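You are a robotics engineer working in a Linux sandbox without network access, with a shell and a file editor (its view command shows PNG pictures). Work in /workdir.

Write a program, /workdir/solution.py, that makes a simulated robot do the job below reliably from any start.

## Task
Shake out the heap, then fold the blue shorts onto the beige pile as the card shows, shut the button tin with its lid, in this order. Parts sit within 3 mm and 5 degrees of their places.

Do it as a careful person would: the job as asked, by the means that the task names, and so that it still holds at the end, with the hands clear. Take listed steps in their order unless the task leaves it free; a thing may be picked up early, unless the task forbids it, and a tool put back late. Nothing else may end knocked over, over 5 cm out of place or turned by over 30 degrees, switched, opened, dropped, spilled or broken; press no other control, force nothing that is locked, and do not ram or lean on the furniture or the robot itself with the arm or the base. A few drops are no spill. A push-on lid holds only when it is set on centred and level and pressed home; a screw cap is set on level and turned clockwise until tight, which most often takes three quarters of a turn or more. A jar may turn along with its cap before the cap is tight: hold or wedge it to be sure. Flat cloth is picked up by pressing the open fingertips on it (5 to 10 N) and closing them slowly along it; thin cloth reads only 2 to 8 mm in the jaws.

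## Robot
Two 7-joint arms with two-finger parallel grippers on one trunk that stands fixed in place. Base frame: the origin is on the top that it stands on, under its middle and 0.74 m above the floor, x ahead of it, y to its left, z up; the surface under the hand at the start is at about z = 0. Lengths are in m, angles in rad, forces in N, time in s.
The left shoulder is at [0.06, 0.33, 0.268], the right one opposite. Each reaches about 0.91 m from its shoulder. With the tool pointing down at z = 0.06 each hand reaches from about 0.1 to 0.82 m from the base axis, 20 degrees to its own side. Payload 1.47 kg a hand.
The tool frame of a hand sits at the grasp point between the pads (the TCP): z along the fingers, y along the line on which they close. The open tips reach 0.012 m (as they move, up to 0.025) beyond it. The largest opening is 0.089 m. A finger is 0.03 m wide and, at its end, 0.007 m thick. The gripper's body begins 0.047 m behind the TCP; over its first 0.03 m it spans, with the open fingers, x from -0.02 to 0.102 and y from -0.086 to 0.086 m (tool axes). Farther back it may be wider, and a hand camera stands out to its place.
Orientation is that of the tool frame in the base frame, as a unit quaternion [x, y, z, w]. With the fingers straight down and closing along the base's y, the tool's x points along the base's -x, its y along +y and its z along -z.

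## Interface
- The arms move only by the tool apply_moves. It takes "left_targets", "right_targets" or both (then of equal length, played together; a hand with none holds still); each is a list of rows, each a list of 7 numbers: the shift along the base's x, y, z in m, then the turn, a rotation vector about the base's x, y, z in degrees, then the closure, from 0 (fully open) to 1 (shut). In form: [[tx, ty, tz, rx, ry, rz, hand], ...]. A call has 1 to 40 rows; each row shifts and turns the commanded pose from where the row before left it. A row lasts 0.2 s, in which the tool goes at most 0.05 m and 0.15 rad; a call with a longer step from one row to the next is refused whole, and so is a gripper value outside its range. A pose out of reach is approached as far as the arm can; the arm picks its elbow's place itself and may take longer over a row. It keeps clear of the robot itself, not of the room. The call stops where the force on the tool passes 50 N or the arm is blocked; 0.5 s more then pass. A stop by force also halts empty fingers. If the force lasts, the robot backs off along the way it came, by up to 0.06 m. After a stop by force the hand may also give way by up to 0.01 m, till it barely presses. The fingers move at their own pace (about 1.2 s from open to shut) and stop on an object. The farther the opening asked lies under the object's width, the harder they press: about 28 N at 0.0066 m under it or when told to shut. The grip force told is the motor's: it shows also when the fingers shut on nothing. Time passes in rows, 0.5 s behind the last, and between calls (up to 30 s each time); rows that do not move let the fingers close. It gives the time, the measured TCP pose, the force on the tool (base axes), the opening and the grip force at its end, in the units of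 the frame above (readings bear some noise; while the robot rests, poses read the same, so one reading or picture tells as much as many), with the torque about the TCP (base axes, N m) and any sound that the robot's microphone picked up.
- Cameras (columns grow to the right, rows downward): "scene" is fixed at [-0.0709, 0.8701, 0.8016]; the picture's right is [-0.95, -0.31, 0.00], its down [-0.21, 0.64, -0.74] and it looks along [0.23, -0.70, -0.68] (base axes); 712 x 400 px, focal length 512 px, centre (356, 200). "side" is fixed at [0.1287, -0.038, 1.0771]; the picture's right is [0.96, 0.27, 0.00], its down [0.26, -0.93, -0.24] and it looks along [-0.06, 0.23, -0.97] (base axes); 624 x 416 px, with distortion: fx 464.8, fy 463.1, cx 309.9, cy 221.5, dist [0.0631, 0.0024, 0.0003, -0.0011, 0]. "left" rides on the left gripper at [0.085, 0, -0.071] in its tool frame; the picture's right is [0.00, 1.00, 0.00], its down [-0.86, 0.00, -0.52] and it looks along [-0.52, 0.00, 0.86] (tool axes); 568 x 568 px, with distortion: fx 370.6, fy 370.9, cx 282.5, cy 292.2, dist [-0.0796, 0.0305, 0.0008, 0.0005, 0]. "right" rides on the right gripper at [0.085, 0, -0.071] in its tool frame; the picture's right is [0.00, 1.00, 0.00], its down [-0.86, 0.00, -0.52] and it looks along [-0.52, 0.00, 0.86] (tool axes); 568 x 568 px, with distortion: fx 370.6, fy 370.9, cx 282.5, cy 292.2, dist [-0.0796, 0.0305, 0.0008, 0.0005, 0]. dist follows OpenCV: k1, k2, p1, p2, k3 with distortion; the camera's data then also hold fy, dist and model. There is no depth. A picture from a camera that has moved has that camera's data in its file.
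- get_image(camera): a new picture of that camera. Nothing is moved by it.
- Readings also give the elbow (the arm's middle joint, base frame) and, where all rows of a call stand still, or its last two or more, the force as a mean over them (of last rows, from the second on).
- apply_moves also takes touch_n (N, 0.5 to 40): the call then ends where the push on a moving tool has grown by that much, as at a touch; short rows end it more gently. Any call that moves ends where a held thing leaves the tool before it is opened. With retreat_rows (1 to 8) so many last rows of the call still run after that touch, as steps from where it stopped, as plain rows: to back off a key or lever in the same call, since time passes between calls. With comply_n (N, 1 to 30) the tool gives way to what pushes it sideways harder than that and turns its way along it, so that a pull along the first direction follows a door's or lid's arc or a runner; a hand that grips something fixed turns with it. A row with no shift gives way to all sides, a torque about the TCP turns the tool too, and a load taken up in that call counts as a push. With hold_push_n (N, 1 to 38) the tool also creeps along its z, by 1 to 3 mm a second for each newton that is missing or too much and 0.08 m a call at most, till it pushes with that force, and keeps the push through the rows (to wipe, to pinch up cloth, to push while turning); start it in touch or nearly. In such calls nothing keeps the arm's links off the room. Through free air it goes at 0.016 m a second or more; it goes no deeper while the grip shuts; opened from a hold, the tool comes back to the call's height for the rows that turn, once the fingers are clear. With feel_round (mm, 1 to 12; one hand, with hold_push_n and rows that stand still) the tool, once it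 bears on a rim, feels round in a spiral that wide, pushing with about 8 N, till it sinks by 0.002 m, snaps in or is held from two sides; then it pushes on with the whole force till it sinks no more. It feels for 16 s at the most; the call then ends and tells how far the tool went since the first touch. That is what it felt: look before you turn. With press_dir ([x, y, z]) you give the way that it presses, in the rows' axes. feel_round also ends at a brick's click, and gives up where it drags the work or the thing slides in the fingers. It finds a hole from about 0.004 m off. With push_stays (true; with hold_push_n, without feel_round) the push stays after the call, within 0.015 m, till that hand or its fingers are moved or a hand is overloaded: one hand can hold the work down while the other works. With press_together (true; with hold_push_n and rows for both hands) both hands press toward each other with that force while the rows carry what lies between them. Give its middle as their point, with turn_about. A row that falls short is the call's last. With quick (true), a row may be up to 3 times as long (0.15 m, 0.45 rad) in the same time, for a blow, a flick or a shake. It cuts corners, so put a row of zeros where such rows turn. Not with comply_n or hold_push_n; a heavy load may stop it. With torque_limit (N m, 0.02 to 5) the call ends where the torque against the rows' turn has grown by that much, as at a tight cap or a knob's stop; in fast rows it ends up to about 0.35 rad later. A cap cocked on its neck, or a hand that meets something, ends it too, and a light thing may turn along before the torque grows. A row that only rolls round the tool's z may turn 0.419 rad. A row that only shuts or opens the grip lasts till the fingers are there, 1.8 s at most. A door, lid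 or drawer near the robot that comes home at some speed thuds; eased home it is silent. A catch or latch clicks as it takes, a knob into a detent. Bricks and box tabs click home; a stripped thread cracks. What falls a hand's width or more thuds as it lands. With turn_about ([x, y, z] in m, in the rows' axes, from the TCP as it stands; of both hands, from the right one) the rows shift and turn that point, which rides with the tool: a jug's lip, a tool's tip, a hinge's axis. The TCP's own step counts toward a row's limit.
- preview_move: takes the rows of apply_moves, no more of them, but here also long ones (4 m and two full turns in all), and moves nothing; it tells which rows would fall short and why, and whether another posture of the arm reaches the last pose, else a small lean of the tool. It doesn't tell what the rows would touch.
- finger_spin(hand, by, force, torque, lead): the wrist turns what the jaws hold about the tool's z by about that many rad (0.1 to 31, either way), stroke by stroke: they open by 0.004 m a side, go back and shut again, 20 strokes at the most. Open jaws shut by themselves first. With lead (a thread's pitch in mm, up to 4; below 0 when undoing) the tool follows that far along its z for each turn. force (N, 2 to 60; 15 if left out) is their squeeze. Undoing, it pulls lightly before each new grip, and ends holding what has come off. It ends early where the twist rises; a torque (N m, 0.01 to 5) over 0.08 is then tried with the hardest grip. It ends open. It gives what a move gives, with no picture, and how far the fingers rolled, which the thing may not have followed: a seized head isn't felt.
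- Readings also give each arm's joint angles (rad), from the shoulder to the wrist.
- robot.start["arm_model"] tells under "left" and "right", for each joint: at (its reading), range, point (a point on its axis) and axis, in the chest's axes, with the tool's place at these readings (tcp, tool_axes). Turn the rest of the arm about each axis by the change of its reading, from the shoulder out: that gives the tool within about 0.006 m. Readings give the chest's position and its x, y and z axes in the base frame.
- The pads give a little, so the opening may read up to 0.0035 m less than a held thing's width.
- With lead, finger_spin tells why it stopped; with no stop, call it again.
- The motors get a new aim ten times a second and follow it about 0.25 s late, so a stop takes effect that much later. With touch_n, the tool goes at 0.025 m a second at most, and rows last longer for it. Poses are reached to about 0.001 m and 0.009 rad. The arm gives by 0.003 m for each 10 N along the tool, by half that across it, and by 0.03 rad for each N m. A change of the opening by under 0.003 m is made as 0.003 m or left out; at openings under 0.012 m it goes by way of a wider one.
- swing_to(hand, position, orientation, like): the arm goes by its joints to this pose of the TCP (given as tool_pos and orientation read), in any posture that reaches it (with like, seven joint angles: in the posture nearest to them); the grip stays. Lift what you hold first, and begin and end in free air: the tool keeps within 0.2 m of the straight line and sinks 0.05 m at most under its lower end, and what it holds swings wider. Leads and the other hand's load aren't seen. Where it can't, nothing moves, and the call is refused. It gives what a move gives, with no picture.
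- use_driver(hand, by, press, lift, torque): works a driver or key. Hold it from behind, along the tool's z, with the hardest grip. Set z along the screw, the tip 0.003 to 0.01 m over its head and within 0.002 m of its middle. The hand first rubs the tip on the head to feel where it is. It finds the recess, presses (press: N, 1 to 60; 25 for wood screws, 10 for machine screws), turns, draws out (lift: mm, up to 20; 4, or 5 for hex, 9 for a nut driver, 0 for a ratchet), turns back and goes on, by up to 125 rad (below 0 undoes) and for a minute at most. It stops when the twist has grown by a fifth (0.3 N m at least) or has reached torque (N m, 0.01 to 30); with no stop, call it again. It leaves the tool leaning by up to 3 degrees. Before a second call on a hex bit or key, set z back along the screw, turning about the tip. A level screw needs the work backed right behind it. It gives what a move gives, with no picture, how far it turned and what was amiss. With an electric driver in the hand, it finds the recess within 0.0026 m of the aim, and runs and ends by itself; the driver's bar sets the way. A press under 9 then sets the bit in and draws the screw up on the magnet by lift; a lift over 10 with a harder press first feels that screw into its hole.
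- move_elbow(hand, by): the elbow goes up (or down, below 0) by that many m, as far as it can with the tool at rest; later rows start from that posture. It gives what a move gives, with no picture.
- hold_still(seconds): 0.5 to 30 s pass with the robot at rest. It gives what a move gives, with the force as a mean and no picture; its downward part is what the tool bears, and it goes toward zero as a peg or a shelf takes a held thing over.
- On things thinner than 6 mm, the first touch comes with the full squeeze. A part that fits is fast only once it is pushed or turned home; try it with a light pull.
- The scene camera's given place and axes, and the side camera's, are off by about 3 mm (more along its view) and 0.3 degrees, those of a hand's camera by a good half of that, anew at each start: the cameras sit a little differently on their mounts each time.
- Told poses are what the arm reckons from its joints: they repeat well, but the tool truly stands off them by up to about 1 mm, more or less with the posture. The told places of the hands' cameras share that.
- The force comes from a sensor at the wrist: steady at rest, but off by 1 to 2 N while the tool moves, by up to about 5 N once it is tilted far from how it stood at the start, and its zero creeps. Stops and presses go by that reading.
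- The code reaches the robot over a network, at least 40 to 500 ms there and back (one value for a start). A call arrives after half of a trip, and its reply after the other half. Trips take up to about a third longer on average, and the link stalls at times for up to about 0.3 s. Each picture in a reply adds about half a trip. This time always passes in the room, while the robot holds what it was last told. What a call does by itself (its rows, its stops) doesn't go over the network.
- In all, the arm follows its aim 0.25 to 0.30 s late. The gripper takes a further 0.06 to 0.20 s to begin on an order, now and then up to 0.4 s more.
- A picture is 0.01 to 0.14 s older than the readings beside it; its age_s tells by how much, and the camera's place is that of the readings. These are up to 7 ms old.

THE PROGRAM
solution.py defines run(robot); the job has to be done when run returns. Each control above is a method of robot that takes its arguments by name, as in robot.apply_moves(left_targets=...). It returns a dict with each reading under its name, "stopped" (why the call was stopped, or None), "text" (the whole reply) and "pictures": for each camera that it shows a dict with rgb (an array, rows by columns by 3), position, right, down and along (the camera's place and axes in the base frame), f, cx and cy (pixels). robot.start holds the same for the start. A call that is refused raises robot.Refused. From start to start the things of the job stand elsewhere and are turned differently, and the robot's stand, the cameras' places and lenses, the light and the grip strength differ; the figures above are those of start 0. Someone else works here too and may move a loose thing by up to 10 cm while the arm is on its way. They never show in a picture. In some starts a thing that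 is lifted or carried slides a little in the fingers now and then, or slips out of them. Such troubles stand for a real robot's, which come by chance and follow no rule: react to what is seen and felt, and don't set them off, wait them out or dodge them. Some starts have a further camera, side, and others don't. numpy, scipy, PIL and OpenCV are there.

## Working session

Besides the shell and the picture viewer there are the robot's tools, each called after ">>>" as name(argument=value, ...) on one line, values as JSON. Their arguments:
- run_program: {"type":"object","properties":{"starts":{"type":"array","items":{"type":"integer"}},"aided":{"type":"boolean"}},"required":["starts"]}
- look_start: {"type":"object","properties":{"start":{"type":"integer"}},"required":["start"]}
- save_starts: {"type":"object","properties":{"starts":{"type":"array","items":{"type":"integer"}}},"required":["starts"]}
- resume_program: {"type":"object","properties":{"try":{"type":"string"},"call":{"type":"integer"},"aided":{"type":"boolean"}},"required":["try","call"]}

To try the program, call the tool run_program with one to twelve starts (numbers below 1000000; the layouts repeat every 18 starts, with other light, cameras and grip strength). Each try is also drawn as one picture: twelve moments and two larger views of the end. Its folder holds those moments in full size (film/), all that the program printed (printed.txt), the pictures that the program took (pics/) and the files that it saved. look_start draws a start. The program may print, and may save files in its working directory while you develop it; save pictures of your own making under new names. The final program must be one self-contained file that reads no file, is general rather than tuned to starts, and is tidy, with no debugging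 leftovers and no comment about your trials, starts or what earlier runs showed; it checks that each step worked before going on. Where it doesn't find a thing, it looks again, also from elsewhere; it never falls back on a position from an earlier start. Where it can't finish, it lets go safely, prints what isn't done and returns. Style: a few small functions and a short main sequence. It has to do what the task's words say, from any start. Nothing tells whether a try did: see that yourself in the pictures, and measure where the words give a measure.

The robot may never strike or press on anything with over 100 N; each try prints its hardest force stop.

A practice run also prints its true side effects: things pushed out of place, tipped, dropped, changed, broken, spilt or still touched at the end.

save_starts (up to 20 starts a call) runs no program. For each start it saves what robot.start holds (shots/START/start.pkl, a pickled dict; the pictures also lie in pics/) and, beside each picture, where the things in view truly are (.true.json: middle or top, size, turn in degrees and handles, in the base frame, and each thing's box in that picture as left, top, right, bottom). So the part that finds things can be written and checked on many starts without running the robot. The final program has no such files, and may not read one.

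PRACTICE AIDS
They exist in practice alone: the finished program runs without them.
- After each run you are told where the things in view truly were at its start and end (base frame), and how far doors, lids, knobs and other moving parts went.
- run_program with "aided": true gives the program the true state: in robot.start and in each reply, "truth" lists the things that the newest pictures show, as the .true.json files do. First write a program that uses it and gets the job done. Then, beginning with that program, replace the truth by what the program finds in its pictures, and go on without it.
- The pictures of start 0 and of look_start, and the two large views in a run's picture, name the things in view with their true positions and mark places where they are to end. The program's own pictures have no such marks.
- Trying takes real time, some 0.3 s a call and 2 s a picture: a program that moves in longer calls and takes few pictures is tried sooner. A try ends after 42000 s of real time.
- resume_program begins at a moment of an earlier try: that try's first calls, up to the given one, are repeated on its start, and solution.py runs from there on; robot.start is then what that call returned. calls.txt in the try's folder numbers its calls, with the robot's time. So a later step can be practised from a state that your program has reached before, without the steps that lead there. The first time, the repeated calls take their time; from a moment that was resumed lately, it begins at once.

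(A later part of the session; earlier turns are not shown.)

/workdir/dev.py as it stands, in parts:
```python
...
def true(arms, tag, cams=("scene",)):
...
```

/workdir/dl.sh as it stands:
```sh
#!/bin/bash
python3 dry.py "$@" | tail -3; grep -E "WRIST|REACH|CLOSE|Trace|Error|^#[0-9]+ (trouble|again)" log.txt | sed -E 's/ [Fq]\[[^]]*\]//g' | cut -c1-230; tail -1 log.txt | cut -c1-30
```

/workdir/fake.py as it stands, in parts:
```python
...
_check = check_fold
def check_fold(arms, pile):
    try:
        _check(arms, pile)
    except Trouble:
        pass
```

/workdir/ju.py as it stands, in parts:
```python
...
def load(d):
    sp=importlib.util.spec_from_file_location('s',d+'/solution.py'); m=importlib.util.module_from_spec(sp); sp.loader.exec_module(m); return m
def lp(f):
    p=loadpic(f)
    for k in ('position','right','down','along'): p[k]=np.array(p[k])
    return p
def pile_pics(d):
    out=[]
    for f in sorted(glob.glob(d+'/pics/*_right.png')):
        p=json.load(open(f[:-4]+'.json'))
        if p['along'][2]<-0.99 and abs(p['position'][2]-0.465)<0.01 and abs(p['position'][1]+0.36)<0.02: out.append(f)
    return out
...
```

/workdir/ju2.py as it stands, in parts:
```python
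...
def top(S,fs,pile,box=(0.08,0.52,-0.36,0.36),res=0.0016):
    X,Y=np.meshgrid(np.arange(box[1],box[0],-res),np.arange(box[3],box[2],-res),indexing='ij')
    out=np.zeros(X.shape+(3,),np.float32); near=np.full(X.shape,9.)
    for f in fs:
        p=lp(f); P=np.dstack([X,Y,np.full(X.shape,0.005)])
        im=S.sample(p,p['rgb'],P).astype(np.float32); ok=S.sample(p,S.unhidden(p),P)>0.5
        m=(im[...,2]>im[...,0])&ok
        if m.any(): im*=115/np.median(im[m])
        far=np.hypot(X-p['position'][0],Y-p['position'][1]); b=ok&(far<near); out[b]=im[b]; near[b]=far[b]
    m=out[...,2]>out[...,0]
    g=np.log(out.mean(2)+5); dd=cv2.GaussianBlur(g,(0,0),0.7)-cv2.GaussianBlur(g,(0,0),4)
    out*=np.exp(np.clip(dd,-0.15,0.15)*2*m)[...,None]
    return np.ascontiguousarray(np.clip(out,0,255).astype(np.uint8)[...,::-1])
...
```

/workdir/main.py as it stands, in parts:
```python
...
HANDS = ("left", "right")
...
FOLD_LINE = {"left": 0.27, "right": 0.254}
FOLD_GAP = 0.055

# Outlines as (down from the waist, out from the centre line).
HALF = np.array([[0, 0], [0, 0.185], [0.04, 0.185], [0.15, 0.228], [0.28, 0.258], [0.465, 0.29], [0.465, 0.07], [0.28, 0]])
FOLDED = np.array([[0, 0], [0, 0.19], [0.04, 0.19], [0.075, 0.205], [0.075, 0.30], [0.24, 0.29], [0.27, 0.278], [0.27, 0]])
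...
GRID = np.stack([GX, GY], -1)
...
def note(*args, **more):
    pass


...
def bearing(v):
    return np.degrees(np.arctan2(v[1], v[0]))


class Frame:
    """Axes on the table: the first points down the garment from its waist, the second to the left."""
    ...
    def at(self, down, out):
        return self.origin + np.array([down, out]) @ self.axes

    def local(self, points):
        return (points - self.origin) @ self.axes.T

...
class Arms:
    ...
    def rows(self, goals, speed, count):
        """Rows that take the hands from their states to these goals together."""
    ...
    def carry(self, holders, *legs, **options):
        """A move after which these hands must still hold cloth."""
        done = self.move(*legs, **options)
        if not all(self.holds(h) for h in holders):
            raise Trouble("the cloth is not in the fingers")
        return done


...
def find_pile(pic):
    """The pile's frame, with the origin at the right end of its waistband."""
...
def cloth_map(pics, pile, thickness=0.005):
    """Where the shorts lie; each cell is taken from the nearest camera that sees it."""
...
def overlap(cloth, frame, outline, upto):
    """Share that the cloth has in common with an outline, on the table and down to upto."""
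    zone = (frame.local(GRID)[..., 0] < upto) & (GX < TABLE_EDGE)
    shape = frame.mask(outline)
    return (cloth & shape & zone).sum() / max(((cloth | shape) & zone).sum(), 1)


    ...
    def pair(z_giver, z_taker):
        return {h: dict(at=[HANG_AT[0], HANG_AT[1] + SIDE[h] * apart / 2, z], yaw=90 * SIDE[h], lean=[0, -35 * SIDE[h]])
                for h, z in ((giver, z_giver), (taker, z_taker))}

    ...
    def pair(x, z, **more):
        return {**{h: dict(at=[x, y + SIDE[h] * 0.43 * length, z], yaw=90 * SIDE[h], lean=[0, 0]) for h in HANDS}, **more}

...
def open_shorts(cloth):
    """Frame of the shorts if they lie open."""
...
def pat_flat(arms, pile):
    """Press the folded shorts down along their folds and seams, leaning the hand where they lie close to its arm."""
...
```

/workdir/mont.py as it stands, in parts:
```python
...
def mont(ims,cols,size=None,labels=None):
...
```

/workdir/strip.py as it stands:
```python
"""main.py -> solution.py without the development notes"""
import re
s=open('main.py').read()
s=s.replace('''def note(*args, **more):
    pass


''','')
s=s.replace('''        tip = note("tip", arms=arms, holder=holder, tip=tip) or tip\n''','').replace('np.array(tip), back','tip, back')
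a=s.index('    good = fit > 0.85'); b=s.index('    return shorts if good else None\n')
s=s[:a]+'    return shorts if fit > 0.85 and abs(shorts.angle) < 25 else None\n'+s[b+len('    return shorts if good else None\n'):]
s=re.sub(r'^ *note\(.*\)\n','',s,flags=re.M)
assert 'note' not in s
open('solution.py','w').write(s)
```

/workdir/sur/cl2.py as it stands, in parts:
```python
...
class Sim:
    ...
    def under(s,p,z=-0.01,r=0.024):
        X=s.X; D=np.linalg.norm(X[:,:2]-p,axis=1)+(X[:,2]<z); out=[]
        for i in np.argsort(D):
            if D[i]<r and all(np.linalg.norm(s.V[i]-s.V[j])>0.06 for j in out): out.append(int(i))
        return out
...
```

View /workdir/v/a.png

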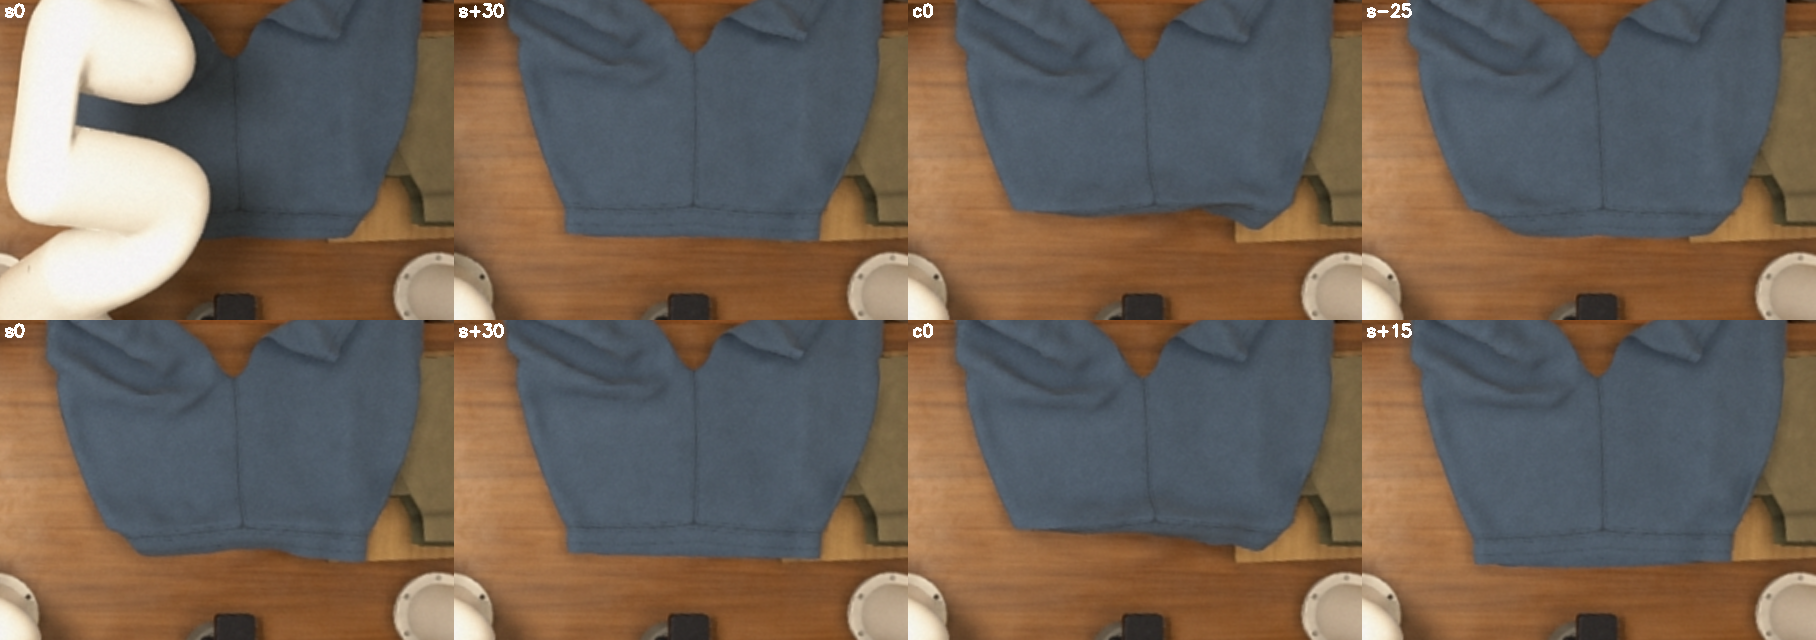

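```bash
cd /workdir && cat > wc.py <<'E'
from ju2 import *
import sys
S=load('runs/038_start100')
ims=[];lab=[];rows=[]
for d in sorted(sum([glob.glob(f'runs/{r}_start*') for r in sys.argv[1:]],[])):
    pp=pile_pics(d)
    pile=S.find_pile(lp(pp[0])) if pp else None
    if pile is None: print('no pile',d); continue
    for f in sorted(glob.glob(d+'/pics/*_left.png')):
        p=json.load(open(f[:-4]+'.json')); z=p['position'][2]
        if p['along'][2]<-0.95 and abs(z-0.56)<0.006:
            c=S.cloth_map([lp(f)],pile); pts=S.GRID[c]
            if len(pts)<1000: continue
            r,l=(pts[np.argmax(pts@[-1,0.75*side])] for side in (-1,1)); sh=S.Frame((l+r)/2,S.bearing(l-r)-90)
            fit=S.overlap(c,sh,np.vstack([S.HALF,S.HALF[::-1]*[1,-1]]),0.26)
            if fit<0.7: continue
            sharp=[c[np.linalg.norm(S.GRID-k,axis=2)<0.03].mean() for k in (l,r)]
            loc=sh.local(pts); mid=loc[abs(loc[:,1])<0.1,0].min()
            name=d[5:].replace('_start','.')+'.'+f[-12:-9]
            rows.append((max(sharp),name,'fit %.2f w %.0f x0 %.3f sharp %.2f %.2f mid %.0f'%(fit,1000*np.linalg.norm(l-r),sh.origin[0],*sharp,1000*mid),top(S,[f],None,(sh.origin[0]-0.04,sh.origin[0]+0.11,sh.origin[1]-0.24,sh.origin[1]+0.24),0.0014)[:107,:342]))
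rows.sort(key=lambda r:-r[0])
for r in rows: print(r[1],r[2])
cv2.imwrite('v/a.png',mont([r[3] for r in rows],5,(342,107),[r[1] for r in rows]))
E
python3 wc.py 024 027 028 038
```

```text
038.105.172 fit 0.82 w 282 x0 0.182 sharp 0.32 0.44 mid -10
038.110.231 fit 0.89 w 359 x0 0.200 sharp 0.43 0.38 mid -34
027.40.102 fit 0.87 w 330 x0 0.210 sharp 0.39 0.35 mid -15
038.110.085 fit 0.90 w 360 x0 0.165 sharp 0.39 0.38 mid -29
027.40.185 fit 0.91 w 346 x0 0.184 sharp 0.38 0.36 mid -18
027.48.272 fit 0.83 w 445 x0 0.373 sharp 0.37 0.36 mid -9
038.105.213 fit 0.94 w 362 x0 0.193 sharp 0.37 0.35 mid -11
028.4.076 fit 0.95 w 363 x0 0.232 sharp 0.25 0.36 mid -13
028.12.068 fit 0.95 w 347 x0 0.255 sharp 0.35 0.31 mid -5
024.13.079 fit 0.95 w 368 x0 0.187 sharp 0.32 0.35 mid -10
038.111.066 fit 0.97 w 364 x0 0.218 sharp 0.31 0.35 mid -6
027.48.275 fit 0.83 w 445 x0 0.372 sharp 0.35 0.35 mid -7
028.0.166 fit 0.97 w 372 x0 0.209 sharp 0.35 0.30 mid -9
028.6.147 fit 0.96 w 360 x0 0.203 sharp 0.35 0.32 mid -10
038.103.071 fit 0.95 w 370 x0 0.186 sharp 0.34 0.35 mid -12
027.43.293 fit 0.96 w 352 x0 0.213 sharp 0.32 0.34 mid -0
028.7.068 fit 0.97 w 366 x0 0.206 sharp 0.30 0.34 mid -4
024.11.074 fit 0.96 w 360 x0 0.163 sharp 0.34 0.34 mid 3
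038.109.249 fit 0.97 w 366 x0 0.171 sharp 0.31 0.34 mid -4
028.9.071 fit 0.95 w 364 x0 0.180 sharp 0.33 0.34 mid 2
027.52.098 fit 0.95 w 371 x0 0.178 sharp 0.32 0.33 mid -6
024.3.074 fit 0.96 w 369 x0 0.186 sharp 0.33 0.28 mid -6
024.8.075 fit 0.96 w 369 x0 0.194 sharp 0.32 0.33 mid -3
027.44.079 fit 0.98 w 358 x0 0.165 sharp 0.32 0.33 mid 1
027.44.256 fit 0.96 w 364 x0 0.167 sharp 0.33 0.33 mid -5
028.1.124 fit 0.95 w 367 x0 0.181 sharp 0.33 0.30 mid -8
028.16.070 fit 0.97 w 372 x0 0.183 sharp 0.31 0.33 mid -5
028.8.071 fit 0.96 w 367 x0 0.181 sharp 0.32 0.33 mid -4
038.101.090 fit 0.94 w 344 x0 0.223 sharp 0.29 0.33 mid 2
024.1.074 fit 0.93 w 368 x0 0.181 sharp 0.32 0.33 mid -11
024.17.143 fit 0.96 w 369 x0 0.177 sharp 0.33 0.32 mid -5
038.109.385 fit 0.97 w 368 x0 0.178 sharp 0.33 0.33 mid -6
024.15.153 fit 0.96 w 372 x0 0.181 sharp 0.30 0.33 mid -7
028.2.073 fit 0.97 w 360 x0 0.195 sharp 0.31 0.33 mid 0
024.12.072 fit 0.96 w 364 x0 0.191 sharp 0.32 0.29 mid -5
027.46.119 fit 0.96 w 358 x0 0.153 sharp 0.31 0.32 mid -7
027.48.075 fit 0.97 w 368 x0 0.183 sharp 0.32 0.32 mid -4
038.106.106 fit 0.97 w 364 x0 0.153 sharp 0.32 0.32 mid -8
038.108.065 fit 0.94 w 379 x0 0.230 sharp 0.32 0.29 mid -8
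038.104.061 fit 0.95 w 372 x0 0.196 sharp 0.30 0.32 mid -5
027.45.239 fit 0.96 w 372 x0 0.173 sharp 0.32 0.32 mid -2
027.38.075 fit 0.93 w 363 x0 0.177 sharp 0.32 0.31 mid -9
028.15.068 fit 0.96 w 370 x0 0.209 sharp 0.30 0.32 mid -0
027.37.072 fit 0.95 w 356 x0 0.215 sharp 0.26 0.32 mid -4
027.42.073 fit 0.96 w 366 x0 0.215 sharp 0.32 0.31 mid -5
038.100.067 fit 0.96 w 370 x0 0.192 sharp 0.32 0.31 mid -4
024.0.077 fit 0.96 w 371 x0 0.181 sharp 0.30 0.31 mid -10
027.43.075 fit 0.97 w 365 x0 0.202 sharp 0.31 0.31 mid -2
027.51.072 fit 0.95 w 365 x0 0.194 sharp 0.30 0.31 mid -14
038.109.140 fit 0.96 w 363 x0 0.198 sharp 0.31 0.31 mid -7
038.102.066 fit 0.96 w 374 x0 0.197 sharp 0.30 0.31 mid -8
038.106.213 fit 0.97 w 359 x0 0.174 sharp 0.31 0.30 mid -5
024.16.075 fit 0.95 w 372 x0 0.163 sharp 0.30 0.31 mid -10
038.107.069 fit 0.95 w 369 x0 0.179 sharp 0.31 0.29 mid 5
027.36.074 fit 0.95 w 373 x0 0.162 sharp 0.30 0.30 mid -4
024.14.076 fit 0.96 w 372 x0 0.171 sharp 0.30 0.30 mid -6
024.5.080 fit 0.96 w 362 x0 0.218 sharp 0.26 0.30 mid -3
028.10.072 fit 0.96 w 368 x0 0.185 sharp 0.30 0.30 mid -4
038.105.068 fit 0.96 w 375 x0 0.180 sharp 0.29 0.28 mid -4
```

View /workdir/v/a.png

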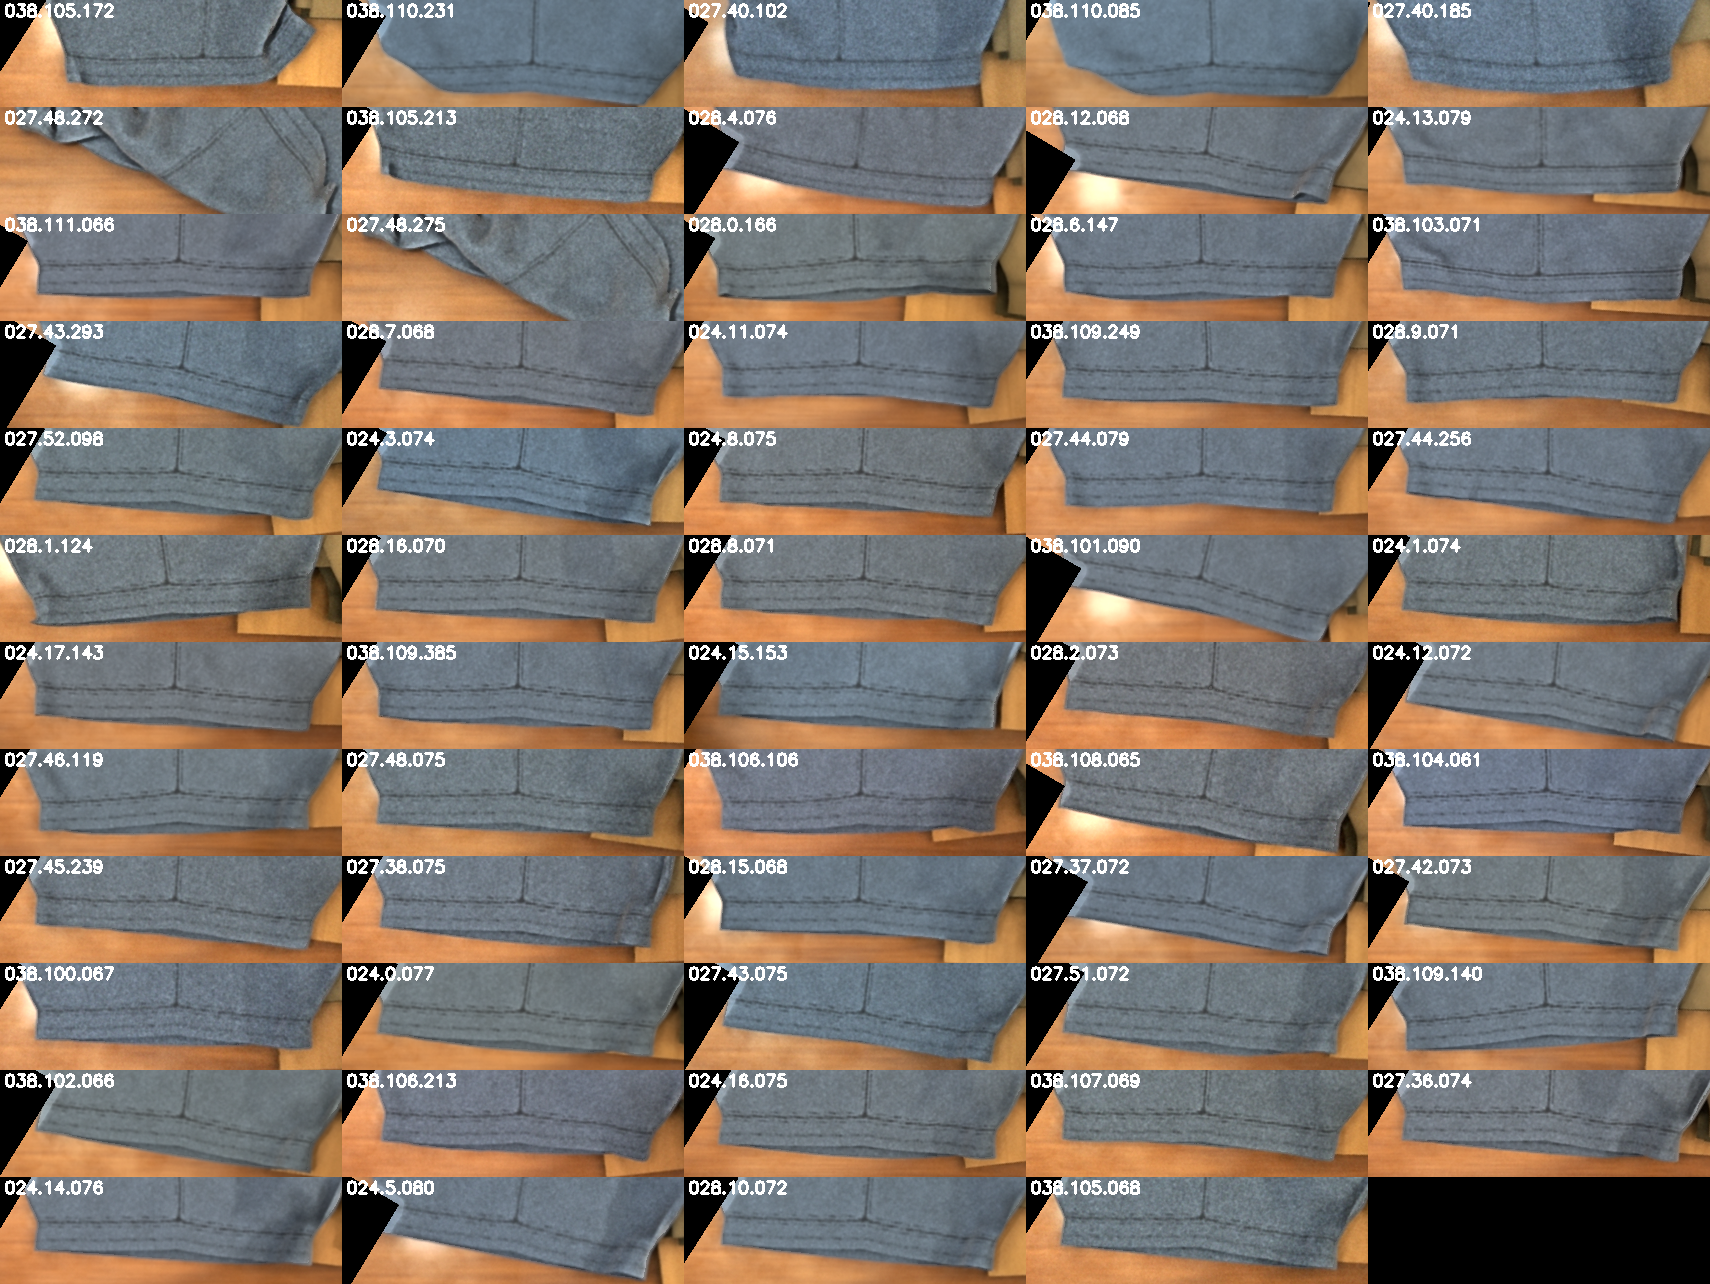

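```bash
cd /workdir && python3 - <<'E'
from ju2 import *
for f in sorted(glob.glob('runs/038_start111/pics/*_right.json'))[-4:]:
    p=json.load(open(f)); print(f,np.round(p['position'],3),np.round(p['along'],3))
for f in glob.glob('shots/1/pics/*.true.json')[:4]:
    t=json.load(open(f)); t=t if isinstance(t,list) else t.get('things',t)
    for x in t:
        if 'folded' in str(x)[:60] or 'board' in str(x)[:60]: print(str(x)[:140])
S=load('runs/038_start100')
for s in range(100,112):
    d=f'runs/038_start{s}'; allp=sorted(glob.glob(d+'/pics/*.png')); pile=S.find_pile(lp(pile_pics(d)[0])); out=[]
    for i,f in enumerate(allp[:-1]):
        p=json.load(open(f[:-4]+'.json'))
        if 'left' in f and p['along'][2]<-0.95 and abs(p['position'][2]-0.5)<0.006 and 0.09<p['position'][1]<0.17:
            c=S.cloth_map([lp(f),lp(allp[i+1])],pile); pts=S.GRID[c]
            r,l=(pts[np.argmax(pts@[-1,0.75*side])] for side in (-1,1)); sh=S.Frame((l+r)/2,S.bearing(l-r)-90)
            out.append('fit %.2f'%S.overlap(c,sh,np.vstack([S.HALF,S.HALF[::-1]*[1,-1]]),0.26)+' blunt %.2f %.2f'%tuple(c[np.linalg.norm(S.GRID-k,axis=2)<0.03].mean() for k in (l,r)))
    print(s,out)
d='runs/038_start109'; allp=sorted(glob.glob(d+'/pics/*.png'))
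fs=[f for f in allp if json.load(open(f[:-4]+'.json'))['along'][2]<-0.95 and 275<=int(f.split('/')[-1][:3])<=420 and 'right' in f]
print(fs)
cv2.imwrite('v/a.png',mont([top(S,[f],None,(0.1,0.5,-0.6,-0.1),0.0012) for f in fs],4,None,[f[-13:] for f in fs]))
E
```

```text
runs/038_start111/pics/101_right.json [ 0.358 -0.36   0.461] [-0.008  0.002 -1.   ]
runs/038_start111/pics/105_right.json [ 0.318 -0.067  0.496] [-0.003 -0.002 -1.   ]
runs/038_start111/pics/119_right.json [ 0.338 -0.315  0.55 ] [ 0.  0. -1.]
runs/038_start111/pics/158_right.json [ 0.337 -0.314  0.544] [-0.012 -0.008 -1.   ]
100 ['fit 0.91 blunt 0.31 0.32']
101 ['fit 0.91 blunt 0.33 0.33']
102 ['fit 0.90 blunt 0.30 0.34']
103 ['fit 0.88 blunt 0.33 0.39']
104 ['fit 0.92 blunt 0.30 0.34']
105 ['fit 0.92 blunt 0.32 0.32', 'fit 0.92 blunt 0.35 0.37']
106 ['fit 0.89 blunt 0.32 0.34', 'fit 0.90 blunt 0.31 0.31']
107 ['fit 0.93 blunt 0.32 0.33']
108 ['fit 0.88 blunt 0.32 0.35']
109 ['fit 0.90 blunt 0.31 0.31', 'fit 0.88 blunt 0.32 0.33', 'fit 0.90 blunt 0.33 0.32']
110 ['fit 0.88 blunt 0.40 0.42', 'fit 0.87 blunt 0.43 0.39']
111 ['fit 0.88 blunt 0.31 0.33']
['runs/038_start109/pics/275_right.png', 'runs/038_start109/pics/278_right.png', 'runs/038_start109/pics/290_right.png', 'runs/038_start109/pics/296_right.png', 'runs/038_start109/pics/400_right.png', 'runs/038_start109/pics/405_right.png', 'runs/038_start109/pics/410_right.png', 'runs/038_start109/pics/420_right.png']
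```

View /workdir/v/a.png

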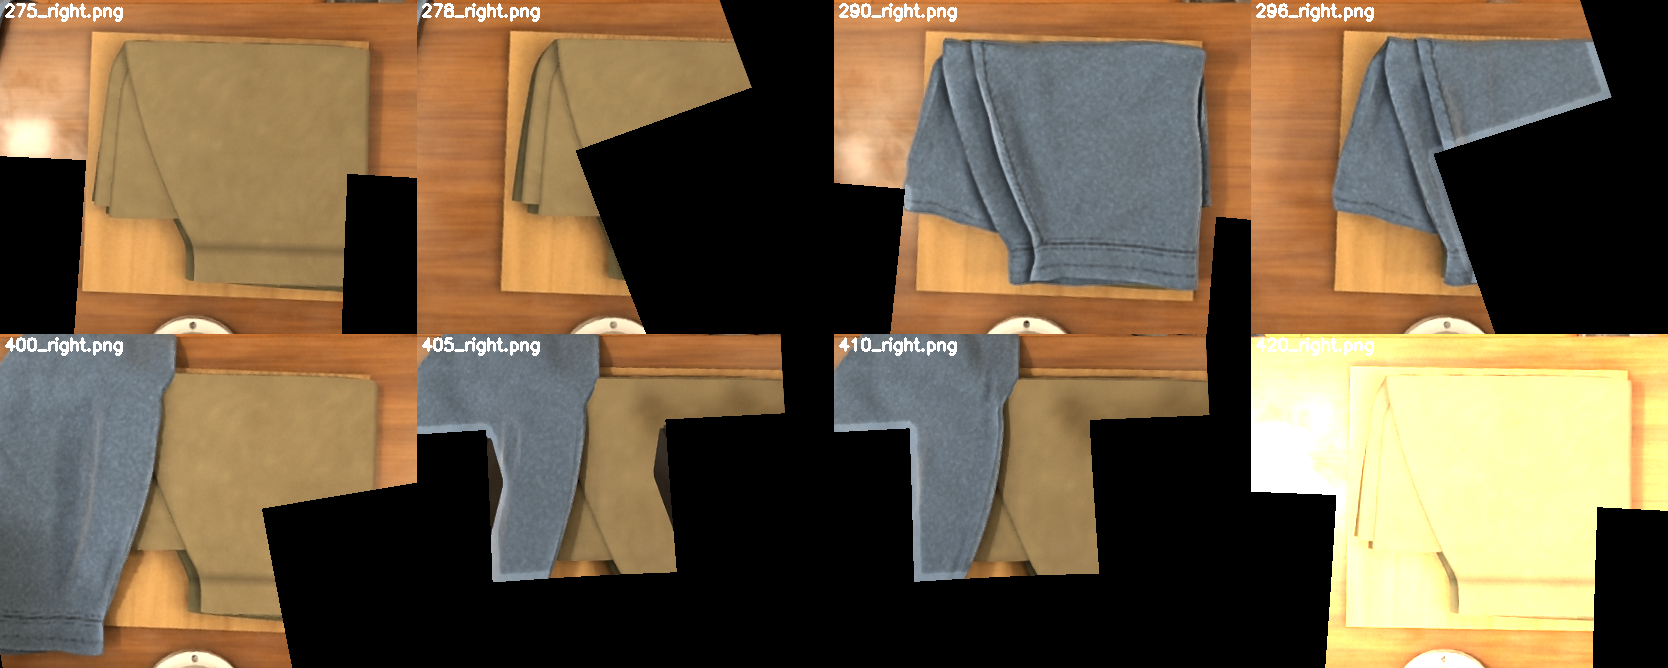

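```bash
cd /workdir && cp main.py old/main038.py && grep -n "def lay_open" -A 48 main.py && grep -n "def check_fold" -A 16 main.py && grep -n "def fold_legs" -A 16 main.py && grep -n "def fold_onto_pile" -A 22 main.py
```

```text
513:def lay_open(arms, y, length):
514-    """Shake the shorts by both hands, swing their lower edge in and draw them out on the table."""
515-
516-    def pair(x, z, **more):
517-        return {**{h: dict(at=[x, y + SIDE[h] * 0.43 * length, z], yaw=90 * SIDE[h], lean=[0, 0]) for h in HANDS}, **more}
518-
519-    arms.carry(HANDS, pair(0.33, 0.62, speed=0.07), *shake(HANDS, 3))
520-    note("spread", arms=arms)
521-    arms.carry(HANDS, pair(0.18, 0.535, rows=4), pair(0.18, 0.495), pair(0.19, 0.455), pair(0.22, 0.42),
522-               pair(0.38, 0.29), pair(0.54, 0.15), pair(0.595, 0.07), speed=0.05)
523-    note("laid held", arms=arms)
524-
525-
526-def open_shorts(cloth):
527-    """Frame of the shorts if they lie open."""
528-    points = GRID[cloth]
529-    right, left = (points[np.argmax(points @ [-1, 0.75 * side])] for side in (-1, 1))
530-    shorts = Frame((left + right) / 2, bearing(left - right) - 90)
531-    fit = overlap(cloth, shorts, np.vstack([HALF, HALF[::-1] * [1, -1]]), 0.26)
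532-    good = fit > 0.85 and abs(shorts.angle) < 25
533-    good = note("open", cloth=cloth, frame=shorts, fit=fit, waist=np.linalg.norm(left - right), good=good) or good
534-    return shorts if good else None
535-
536-
537-def shake_out(arms, pile, holder):
538-    """Go from lowest tip to lowest tip until the hands have both outer hem corners and the shorts come to lie open."""
539-    length, ready = 0.56, False
540-    for _ in range(12):
541-        length = take_lowest(arms, holder, length)
542-        if not (ready and length > 0.6):
543-            holder, length, ready = hand_over(arms, holder, length), 0.68, True
544-            continue
545-        lay_open(arms, centre_line(pile), length)
546-        arms.carry(["right"], {"left": dict(gap=FULL)}, {"left": dict(up=0.2), "speed": 0.07})
547-        cloth = survey(arms, pile, centre_line(pile), hands=["left"])
548-        shorts = open_shorts(cloth)
549-        if shorts:
550-            return shorts
551-        note("again", arms=arms)
552-        arms.carry(["right"], {"left": sideways("left", HANG_AT, 0.26, 0.3), "right": dict(at=[0.5, -0.22, 0.3])}, speed=0.07)
553-        holder, length, ready = "right", 0.68, False
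554-    raise Trouble("the shorts do not come open")
555-
556-
557-def draw_in(arms, pile, shorts):
558-    """Press the open shorts at the waist and slide them in, square, until most of the legs lie on the table."""
559-    beside = shorts.local(pile.at(0.05, BOARD[:, 1].max() + 0.03))[1]
560-    spots = {"left": (0.04, 0.125), "right": (0.04, np.clip(beside, -0.09, -0.05))}
561-
724:def check_fold(arms, pile):
725-    """Look whether the shorts cover the pile to its edges and stick out nowhere."""
726-    view = overhead("right", *pile.at(0.15, 0.15), 0.55)
727-    if not arms.move({"right": view, "left": overhead("left", 0.36, 0.15)}, speed=0.08):
728-        arms.swing("right", **view)
729-    pic = arms.picture("right")
730-    cloth = largest(ndimage.binary_opening(sample(pic, blue(pic, -0.05), plane(PILE_TOP + 0.01)) > 0.5, iterations=2))
731-    local = pile.local(GRID[cloth]) if cloth.any() else np.zeros((1, 2))
732-    off = np.array([local.min(0), local.max(0)]) - PILE_BOX
733-    fit = overlap(cloth, pile, FOLDED, 1)
734-    note("done", arms=arms, pile=pile, off=off, fit=fit)
735-    if max(abs(off).max(), abs(off[1] - off[0]).max()) > 0.022 or fit < 0.85:
736-        raise Trouble("the shorts do not lie neatly on the pile")
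737-
738-
739-def regain(arms, pile):
740-    """Get the shorts into one hand, from wherever they are; tells which."""
621:def fold_legs(arms, pile):
622-    """Lay the right half on the left one by its side seam."""
623-    cloth = survey(arms, pile, centre_line(pile))
624-    shorts = open_shorts(cloth)
625-    if not shorts:
626-        raise Trouble("the shorts do not lie open")
627-    far = shorts.local(pile.at(PILE_BOX[1, 0], 0.22))[0]
628-    downs = {"left": 0.025, "right": min(far - 0.018, 0.335)}
629-    starts, extra = take_seam(arms, pile, shorts, cloth, downs)
630-    local = shorts.local(GRID[cloth])
631-    ends = {h: np.array([down, edge_at(local, down, 1) - 0.042 - 1.2 * extra[h]]) for h, down in downs.items()}
632-    note("seam taken", arms=arms, downs=downs, ends=ends)
633-    lay_leg(arms, shorts, starts, ends)
634-
635-
636-def doubled_shorts(cloth):
637-    """Frame of the doubled shorts, with the origin at the waist end of their fold."""
686:def fold_onto_pile(arms, pile, shorts, spots):
687-    """Lift the doubled shorts by their fold line and draw them out on the pile, waistband on top."""
688-
689-    def pair(frame, back, z, lean=0.0, wider=0.0, **more):
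690-        return {**{h: tips_at(h, frame.at(spots[h][0] - back, spots[h][1] + wider * (h == "left")), z, frame.angle + 90 * SIDE[h],
691-                              -lean * frame.axes[0]) for h in HANDS}, **more}
692-
693-    arms.carry(HANDS, pair(shorts, 0.02, 0.18), pair(shorts, 0.05, 0.38))
694-    before = arms.tcp("left")
695-    arms.carry(HANDS, pair(shorts, 0.05, 0.38, wider=0.04), touch_n=3)
696-    spots["left"][1] += (arms.tcp("left") - before)[:2] @ shorts.axes[1] - 0.006
697-    note("stretched", arms=arms, spots=spots)
698-    target, reach = Frame(pile.at(0.012, 0), pile.angle + 2), np.mean([spot[0] for spot in spots.values()])
699-
700-    def over(down, height, **more):
701-        return pair(target, reach - down, PILE_TOP + height, 30, **more)
702-
703-    arms.carry(HANDS, pair(shorts, 0.05, 0.38), *shake(HANDS, 2, 0.06), over(0.1, reach + 0.08, speed=0.05), {"rows": 2})
704-    note("over pile", arms=arms)
705-    arms.carry(HANDS, over(-0.015, reach + 0.03, rows=5), {"rows": 2}, over(0.03, reach - 0.035), over(reach - 0.04, 0.07, speed=0.03),
706-               over(reach, 0.028, speed=0.02), speed=0.05)
707-    note("on pile", arms=arms)
708-    arms.move({h: dict(gap=0.05) for h in HANDS}, over(reach + 0.005, 0.045, speed=0.02), over(reach + 0.03, 0.16))
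```

```bash
cd /workdir && python3 - <<'E'
s=open('main.py').read()
def rep(a,b):
    global s
    assert s.count(a)==1,(s.count(a),a)
    s=s.replace(a,b)
rep('''pair(0.18, 0.535, rows=4), pair(0.18, 0.495), pair(0.19, 0.455), pair(0.22, 0.42),
               pair(0.38, 0.29),''','''pair(0.18, 0.555, rows=4), pair(0.18, 0.515), pair(0.19, 0.475), pair(0.22, 0.44),
               pair(0.38, 0.31),''')
rep('''def open_shorts(cloth):
    """Frame of the shorts if they lie open."""''','''def open_shorts(cloth, least_fit=0.85, bluntest=1.0):
    """Frame of the shorts if they lie open; the corners of the waist look blunt where its band is turned under."""''')
rep('''    good = fit > 0.85 and abs(shorts.angle) < 25
    good = note("open", cloth=cloth, frame=shorts, fit=fit, waist=np.linalg.norm(left - right), good=good) or good
    return shorts if good else None
''','''    blunt = max(cloth[np.linalg.norm(GRID - corner, axis=2) < 0.03].mean() for corner in (left, right))
    return shorts if fit > least_fit and blunt < bluntest and abs(shorts.angle) < 25 else None
''')
rep('''        shorts = open_shorts(cloth)
        if shorts:''','''        shorts = open_shorts(cloth, least_fit=0.91, bluntest=0.375)
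        if shorts:''')
rep('- 0.042 - 1.2 * extra[h]','- 0.042 - 0.4 * extra[h]')
rep('''    arms.carry(HANDS, pair(shorts, 0.02, 0.18), pair(shorts, 0.05, 0.38))
''','''    too_wide = np.clip(spots["left"][1] - HIP_GRIP, -0.008, 0.024)
    target = Frame(pile.at(0.012, -0.004 - too_wide / 2), pile.angle + 3)
    reach = np.mean([spot[0] for spot in spots.values()])
    arms.carry(HANDS, pair(shorts, 0.02, 0.18), pair(shorts, 0.05, 0.38))
''')
rep('''    target, reach = Frame(pile.at(0.012, 0), pile.angle + 2), np.mean([spot[0] for spot in spots.values()])
''','')
rep('''FOLD_GAP = 0.055
''','''FOLD_GAP = 0.055
# How far from the fold the left hand grips when the legs lie exactly on each other.
HIP_GRIP = 0.234
''')
rep('''def check_fold(arms, pile):
    """Look whether the shorts cover the pile to its edges and stick out nowhere."""''','''def check_fold(arms, pile, beyond, least_fit):
    """Look whether the shorts cover the pile to its edges and stick out no farther than beyond."""''')
rep('''    if max(abs(off).max(), abs(off[1] - off[0]).max()) > 0.022 or fit < 0.85:''','''    if max(abs(off).max(), abs(off[1] - off[0]).max()) > 0.022 or max(*-off[0], *off[1]) > beyond or fit < least_fit:''')
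rep('''    check_fold(arms, pile)
    pat_flat(arms, pile)
    check_fold(arms, pile)
''','''    check_fold(arms, pile, beyond=0.022, least_fit=0.85)
    pat_flat(arms, pile)
    check_fold(arms, pile, beyond=0.015, least_fit=0.88)
''')
open('main.py','w').write(s)
t=open('strip.py').read()
t='\n'.join(l for l in t.split('\n') if not l.startswith('a=s.index') and not l.startswith('s=s[:a]'))
open('strip.py','w').write(t)
f=open('fake.py').read().replace('def check_fold(arms, pile):','def check_fold(arms, pile, **k):').replace('_check(arms, pile)','_check(arms, pile, **k)')
open('fake.py','w').write(f)
E
./dl.sh -0.27 -4 "{}"; ./dl.sh -0.38 7 "{}"; python3 strip.py && python3 -m py_compile solution.py && diff old/sol038.py solution.py; cp solution.py old/sol040.py
python3 - <<'E'
from ju2 import *
import solution as S
n=[0,0]
for d in sorted(sum([glob.glob(f'runs/{r}_start*') for r in ('024','027','028','038')],[])):
    pile=S.find_pile(lp(pile_pics(d)[0]))
    for f in sorted(glob.glob(d+'/pics/*_left.png')):
        p=json.load(open(f[:-4]+'.json'))
        if p['along'][2]<-0.95 and abs(p['position'][2]-0.56)<0.006:
            c=S.cloth_map([lp(f)],pile)
            if c.sum()>1000 and S.open_shorts(c):
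                ok=S.open_shorts(c,least_fit=0.91,bluntest=0.375) is not None; n[ok]+=1
                if not ok: print('now refused',f)
print(n)
E
```

```text
finished
  #64 t106.7 r4 | l [0.133,-0.196,0.044] w3.0 | r [0.435,-0.289,0.074] w3.0 WRIST left 0.30 at [ 0.13 -0.19  0.11]
  #69 t116.9 r4 | l [0.155,0.124,0.059] w3.0 | r [0.456,0.188,0.059] w3.0 WRIST left 0.32 at [ 0.13 -0.17  0.12]
  #159 t240.6 r8 | r [0.325,-0
finished
  #64 t106.2 r4 | l [0.133,-0.24,0.044] w3.0 | r [0.425,-0.331,0.074] w3.0 WRIST left 0.35 at [ 0.13 -0.23  0.11] CLOSE -0.002 ('wrist','base')
  #65 t109.8 r4 | l [0.133,-0.24,0.044] w3.0 | r [0.425,-0.331,0.074] w3.0 CLOSE -0.002 ('wrist','base')
  #159 t241.0 r7 | r [0.325,-0
27a28,29
> # How far from the fold the left hand grips when the legs lie exactly on each other.
> HIP_GRIP = 0.234
510,511c512,513
<     arms.carry(HANDS, pair(0.18, 0.535, rows=4), pair(0.18, 0.495), pair(0.19, 0.455), pair(0.22, 0.42),
<                pair(0.38, 0.29), pair(0.54, 0.15), pair(0.595, 0.07), speed=0.05)
---
>     arms.carry(HANDS, pair(0.18, 0.555, rows=4), pair(0.18, 0.515), pair(0.19, 0.475), pair(0.22, 0.44),
>                pair(0.38, 0.31), pair(0.54, 0.15), pair(0.595, 0.07), speed=0.05)
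514,515c516,517
< def open_shorts(cloth):
<     """Frame of the shorts if they lie open."""
---
> def open_shorts(cloth, least_fit=0.85, bluntest=1.0):
>     """Frame of the shorts if they lie open; the corners of the waist look blunt where its band is turned under."""
520c522,523
<     return shorts if fit > 0.85 and abs(shorts.angle) < 25 else None
---
>     blunt = max(cloth[np.linalg.norm(GRID - corner, axis=2) < 0.03].mean() for corner in (left, right))
>     return shorts if fit > least_fit and blunt < bluntest and abs(shorts.angle) < 25 else None
534c537
<         shorts = open_shorts(cloth)
---
>         shorts = open_shorts(cloth, least_fit=0.91, bluntest=0.375)
610c613
<     ends = {h: np.array([down, edge_at(local, down, 1) - 0.042 - 1.2 * extra[h]]) for h, down in downs.items()}
---
>     ends = {h: np.array([down, edge_at(local, down, 1) - 0.042 - 0.4 * extra[h]]) for h, down in downs.items()}
667a671,673
>     too_wide = np.clip(spots["left"][1] - HIP_GRIP, -0.008, 0.024)
>     target = Frame(pile.at(0.012, -0.004 - too_wide / 2), pile.angle + 3)
>     reach = np.mean([spot[0] for spot in spots.values()])
672d677
<     target, reach = Frame(pile.at(0.012, 0), pile.angle + 2), np.mean([spot[0] for spot in spots.values()])
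695,696c700,701
< def check_fold(arms, pile):
<     """Look whether the shorts cover the pile to its edges and stick out nowhere."""
---
> def check_fold(arms, pile, beyond, least_fit):
>     """Look whether the shorts cover the pile to its edges and stick out no farther than beyond."""
705c710
<     if max(abs(off).max(), abs(off[1] - off[0]).max()) > 0.022 or fit < 0.85:
---
>     if max(abs(off).max(), abs(off[1] - off[0]).max()) > 0.022 or max(*-off[0], *off[1]) > beyond or fit < least_fit:
724c729
<     check_fold(arms, pile)
---
>     check_fold(arms, pile, beyond=0.022, least_fit=0.85)
726c731
<     check_fold(arms, pile)
---
>     check_fold(arms, pile, beyond=0.015, least_fit=0.88)
now refused runs/027_start40/pics/102_left.png
now refused runs/027_start40/pics/185_left.png
now refused runs/038_start110/pics/085_left.png
now refused runs/038_start110/pics/231_left.png
[4, 52]
```

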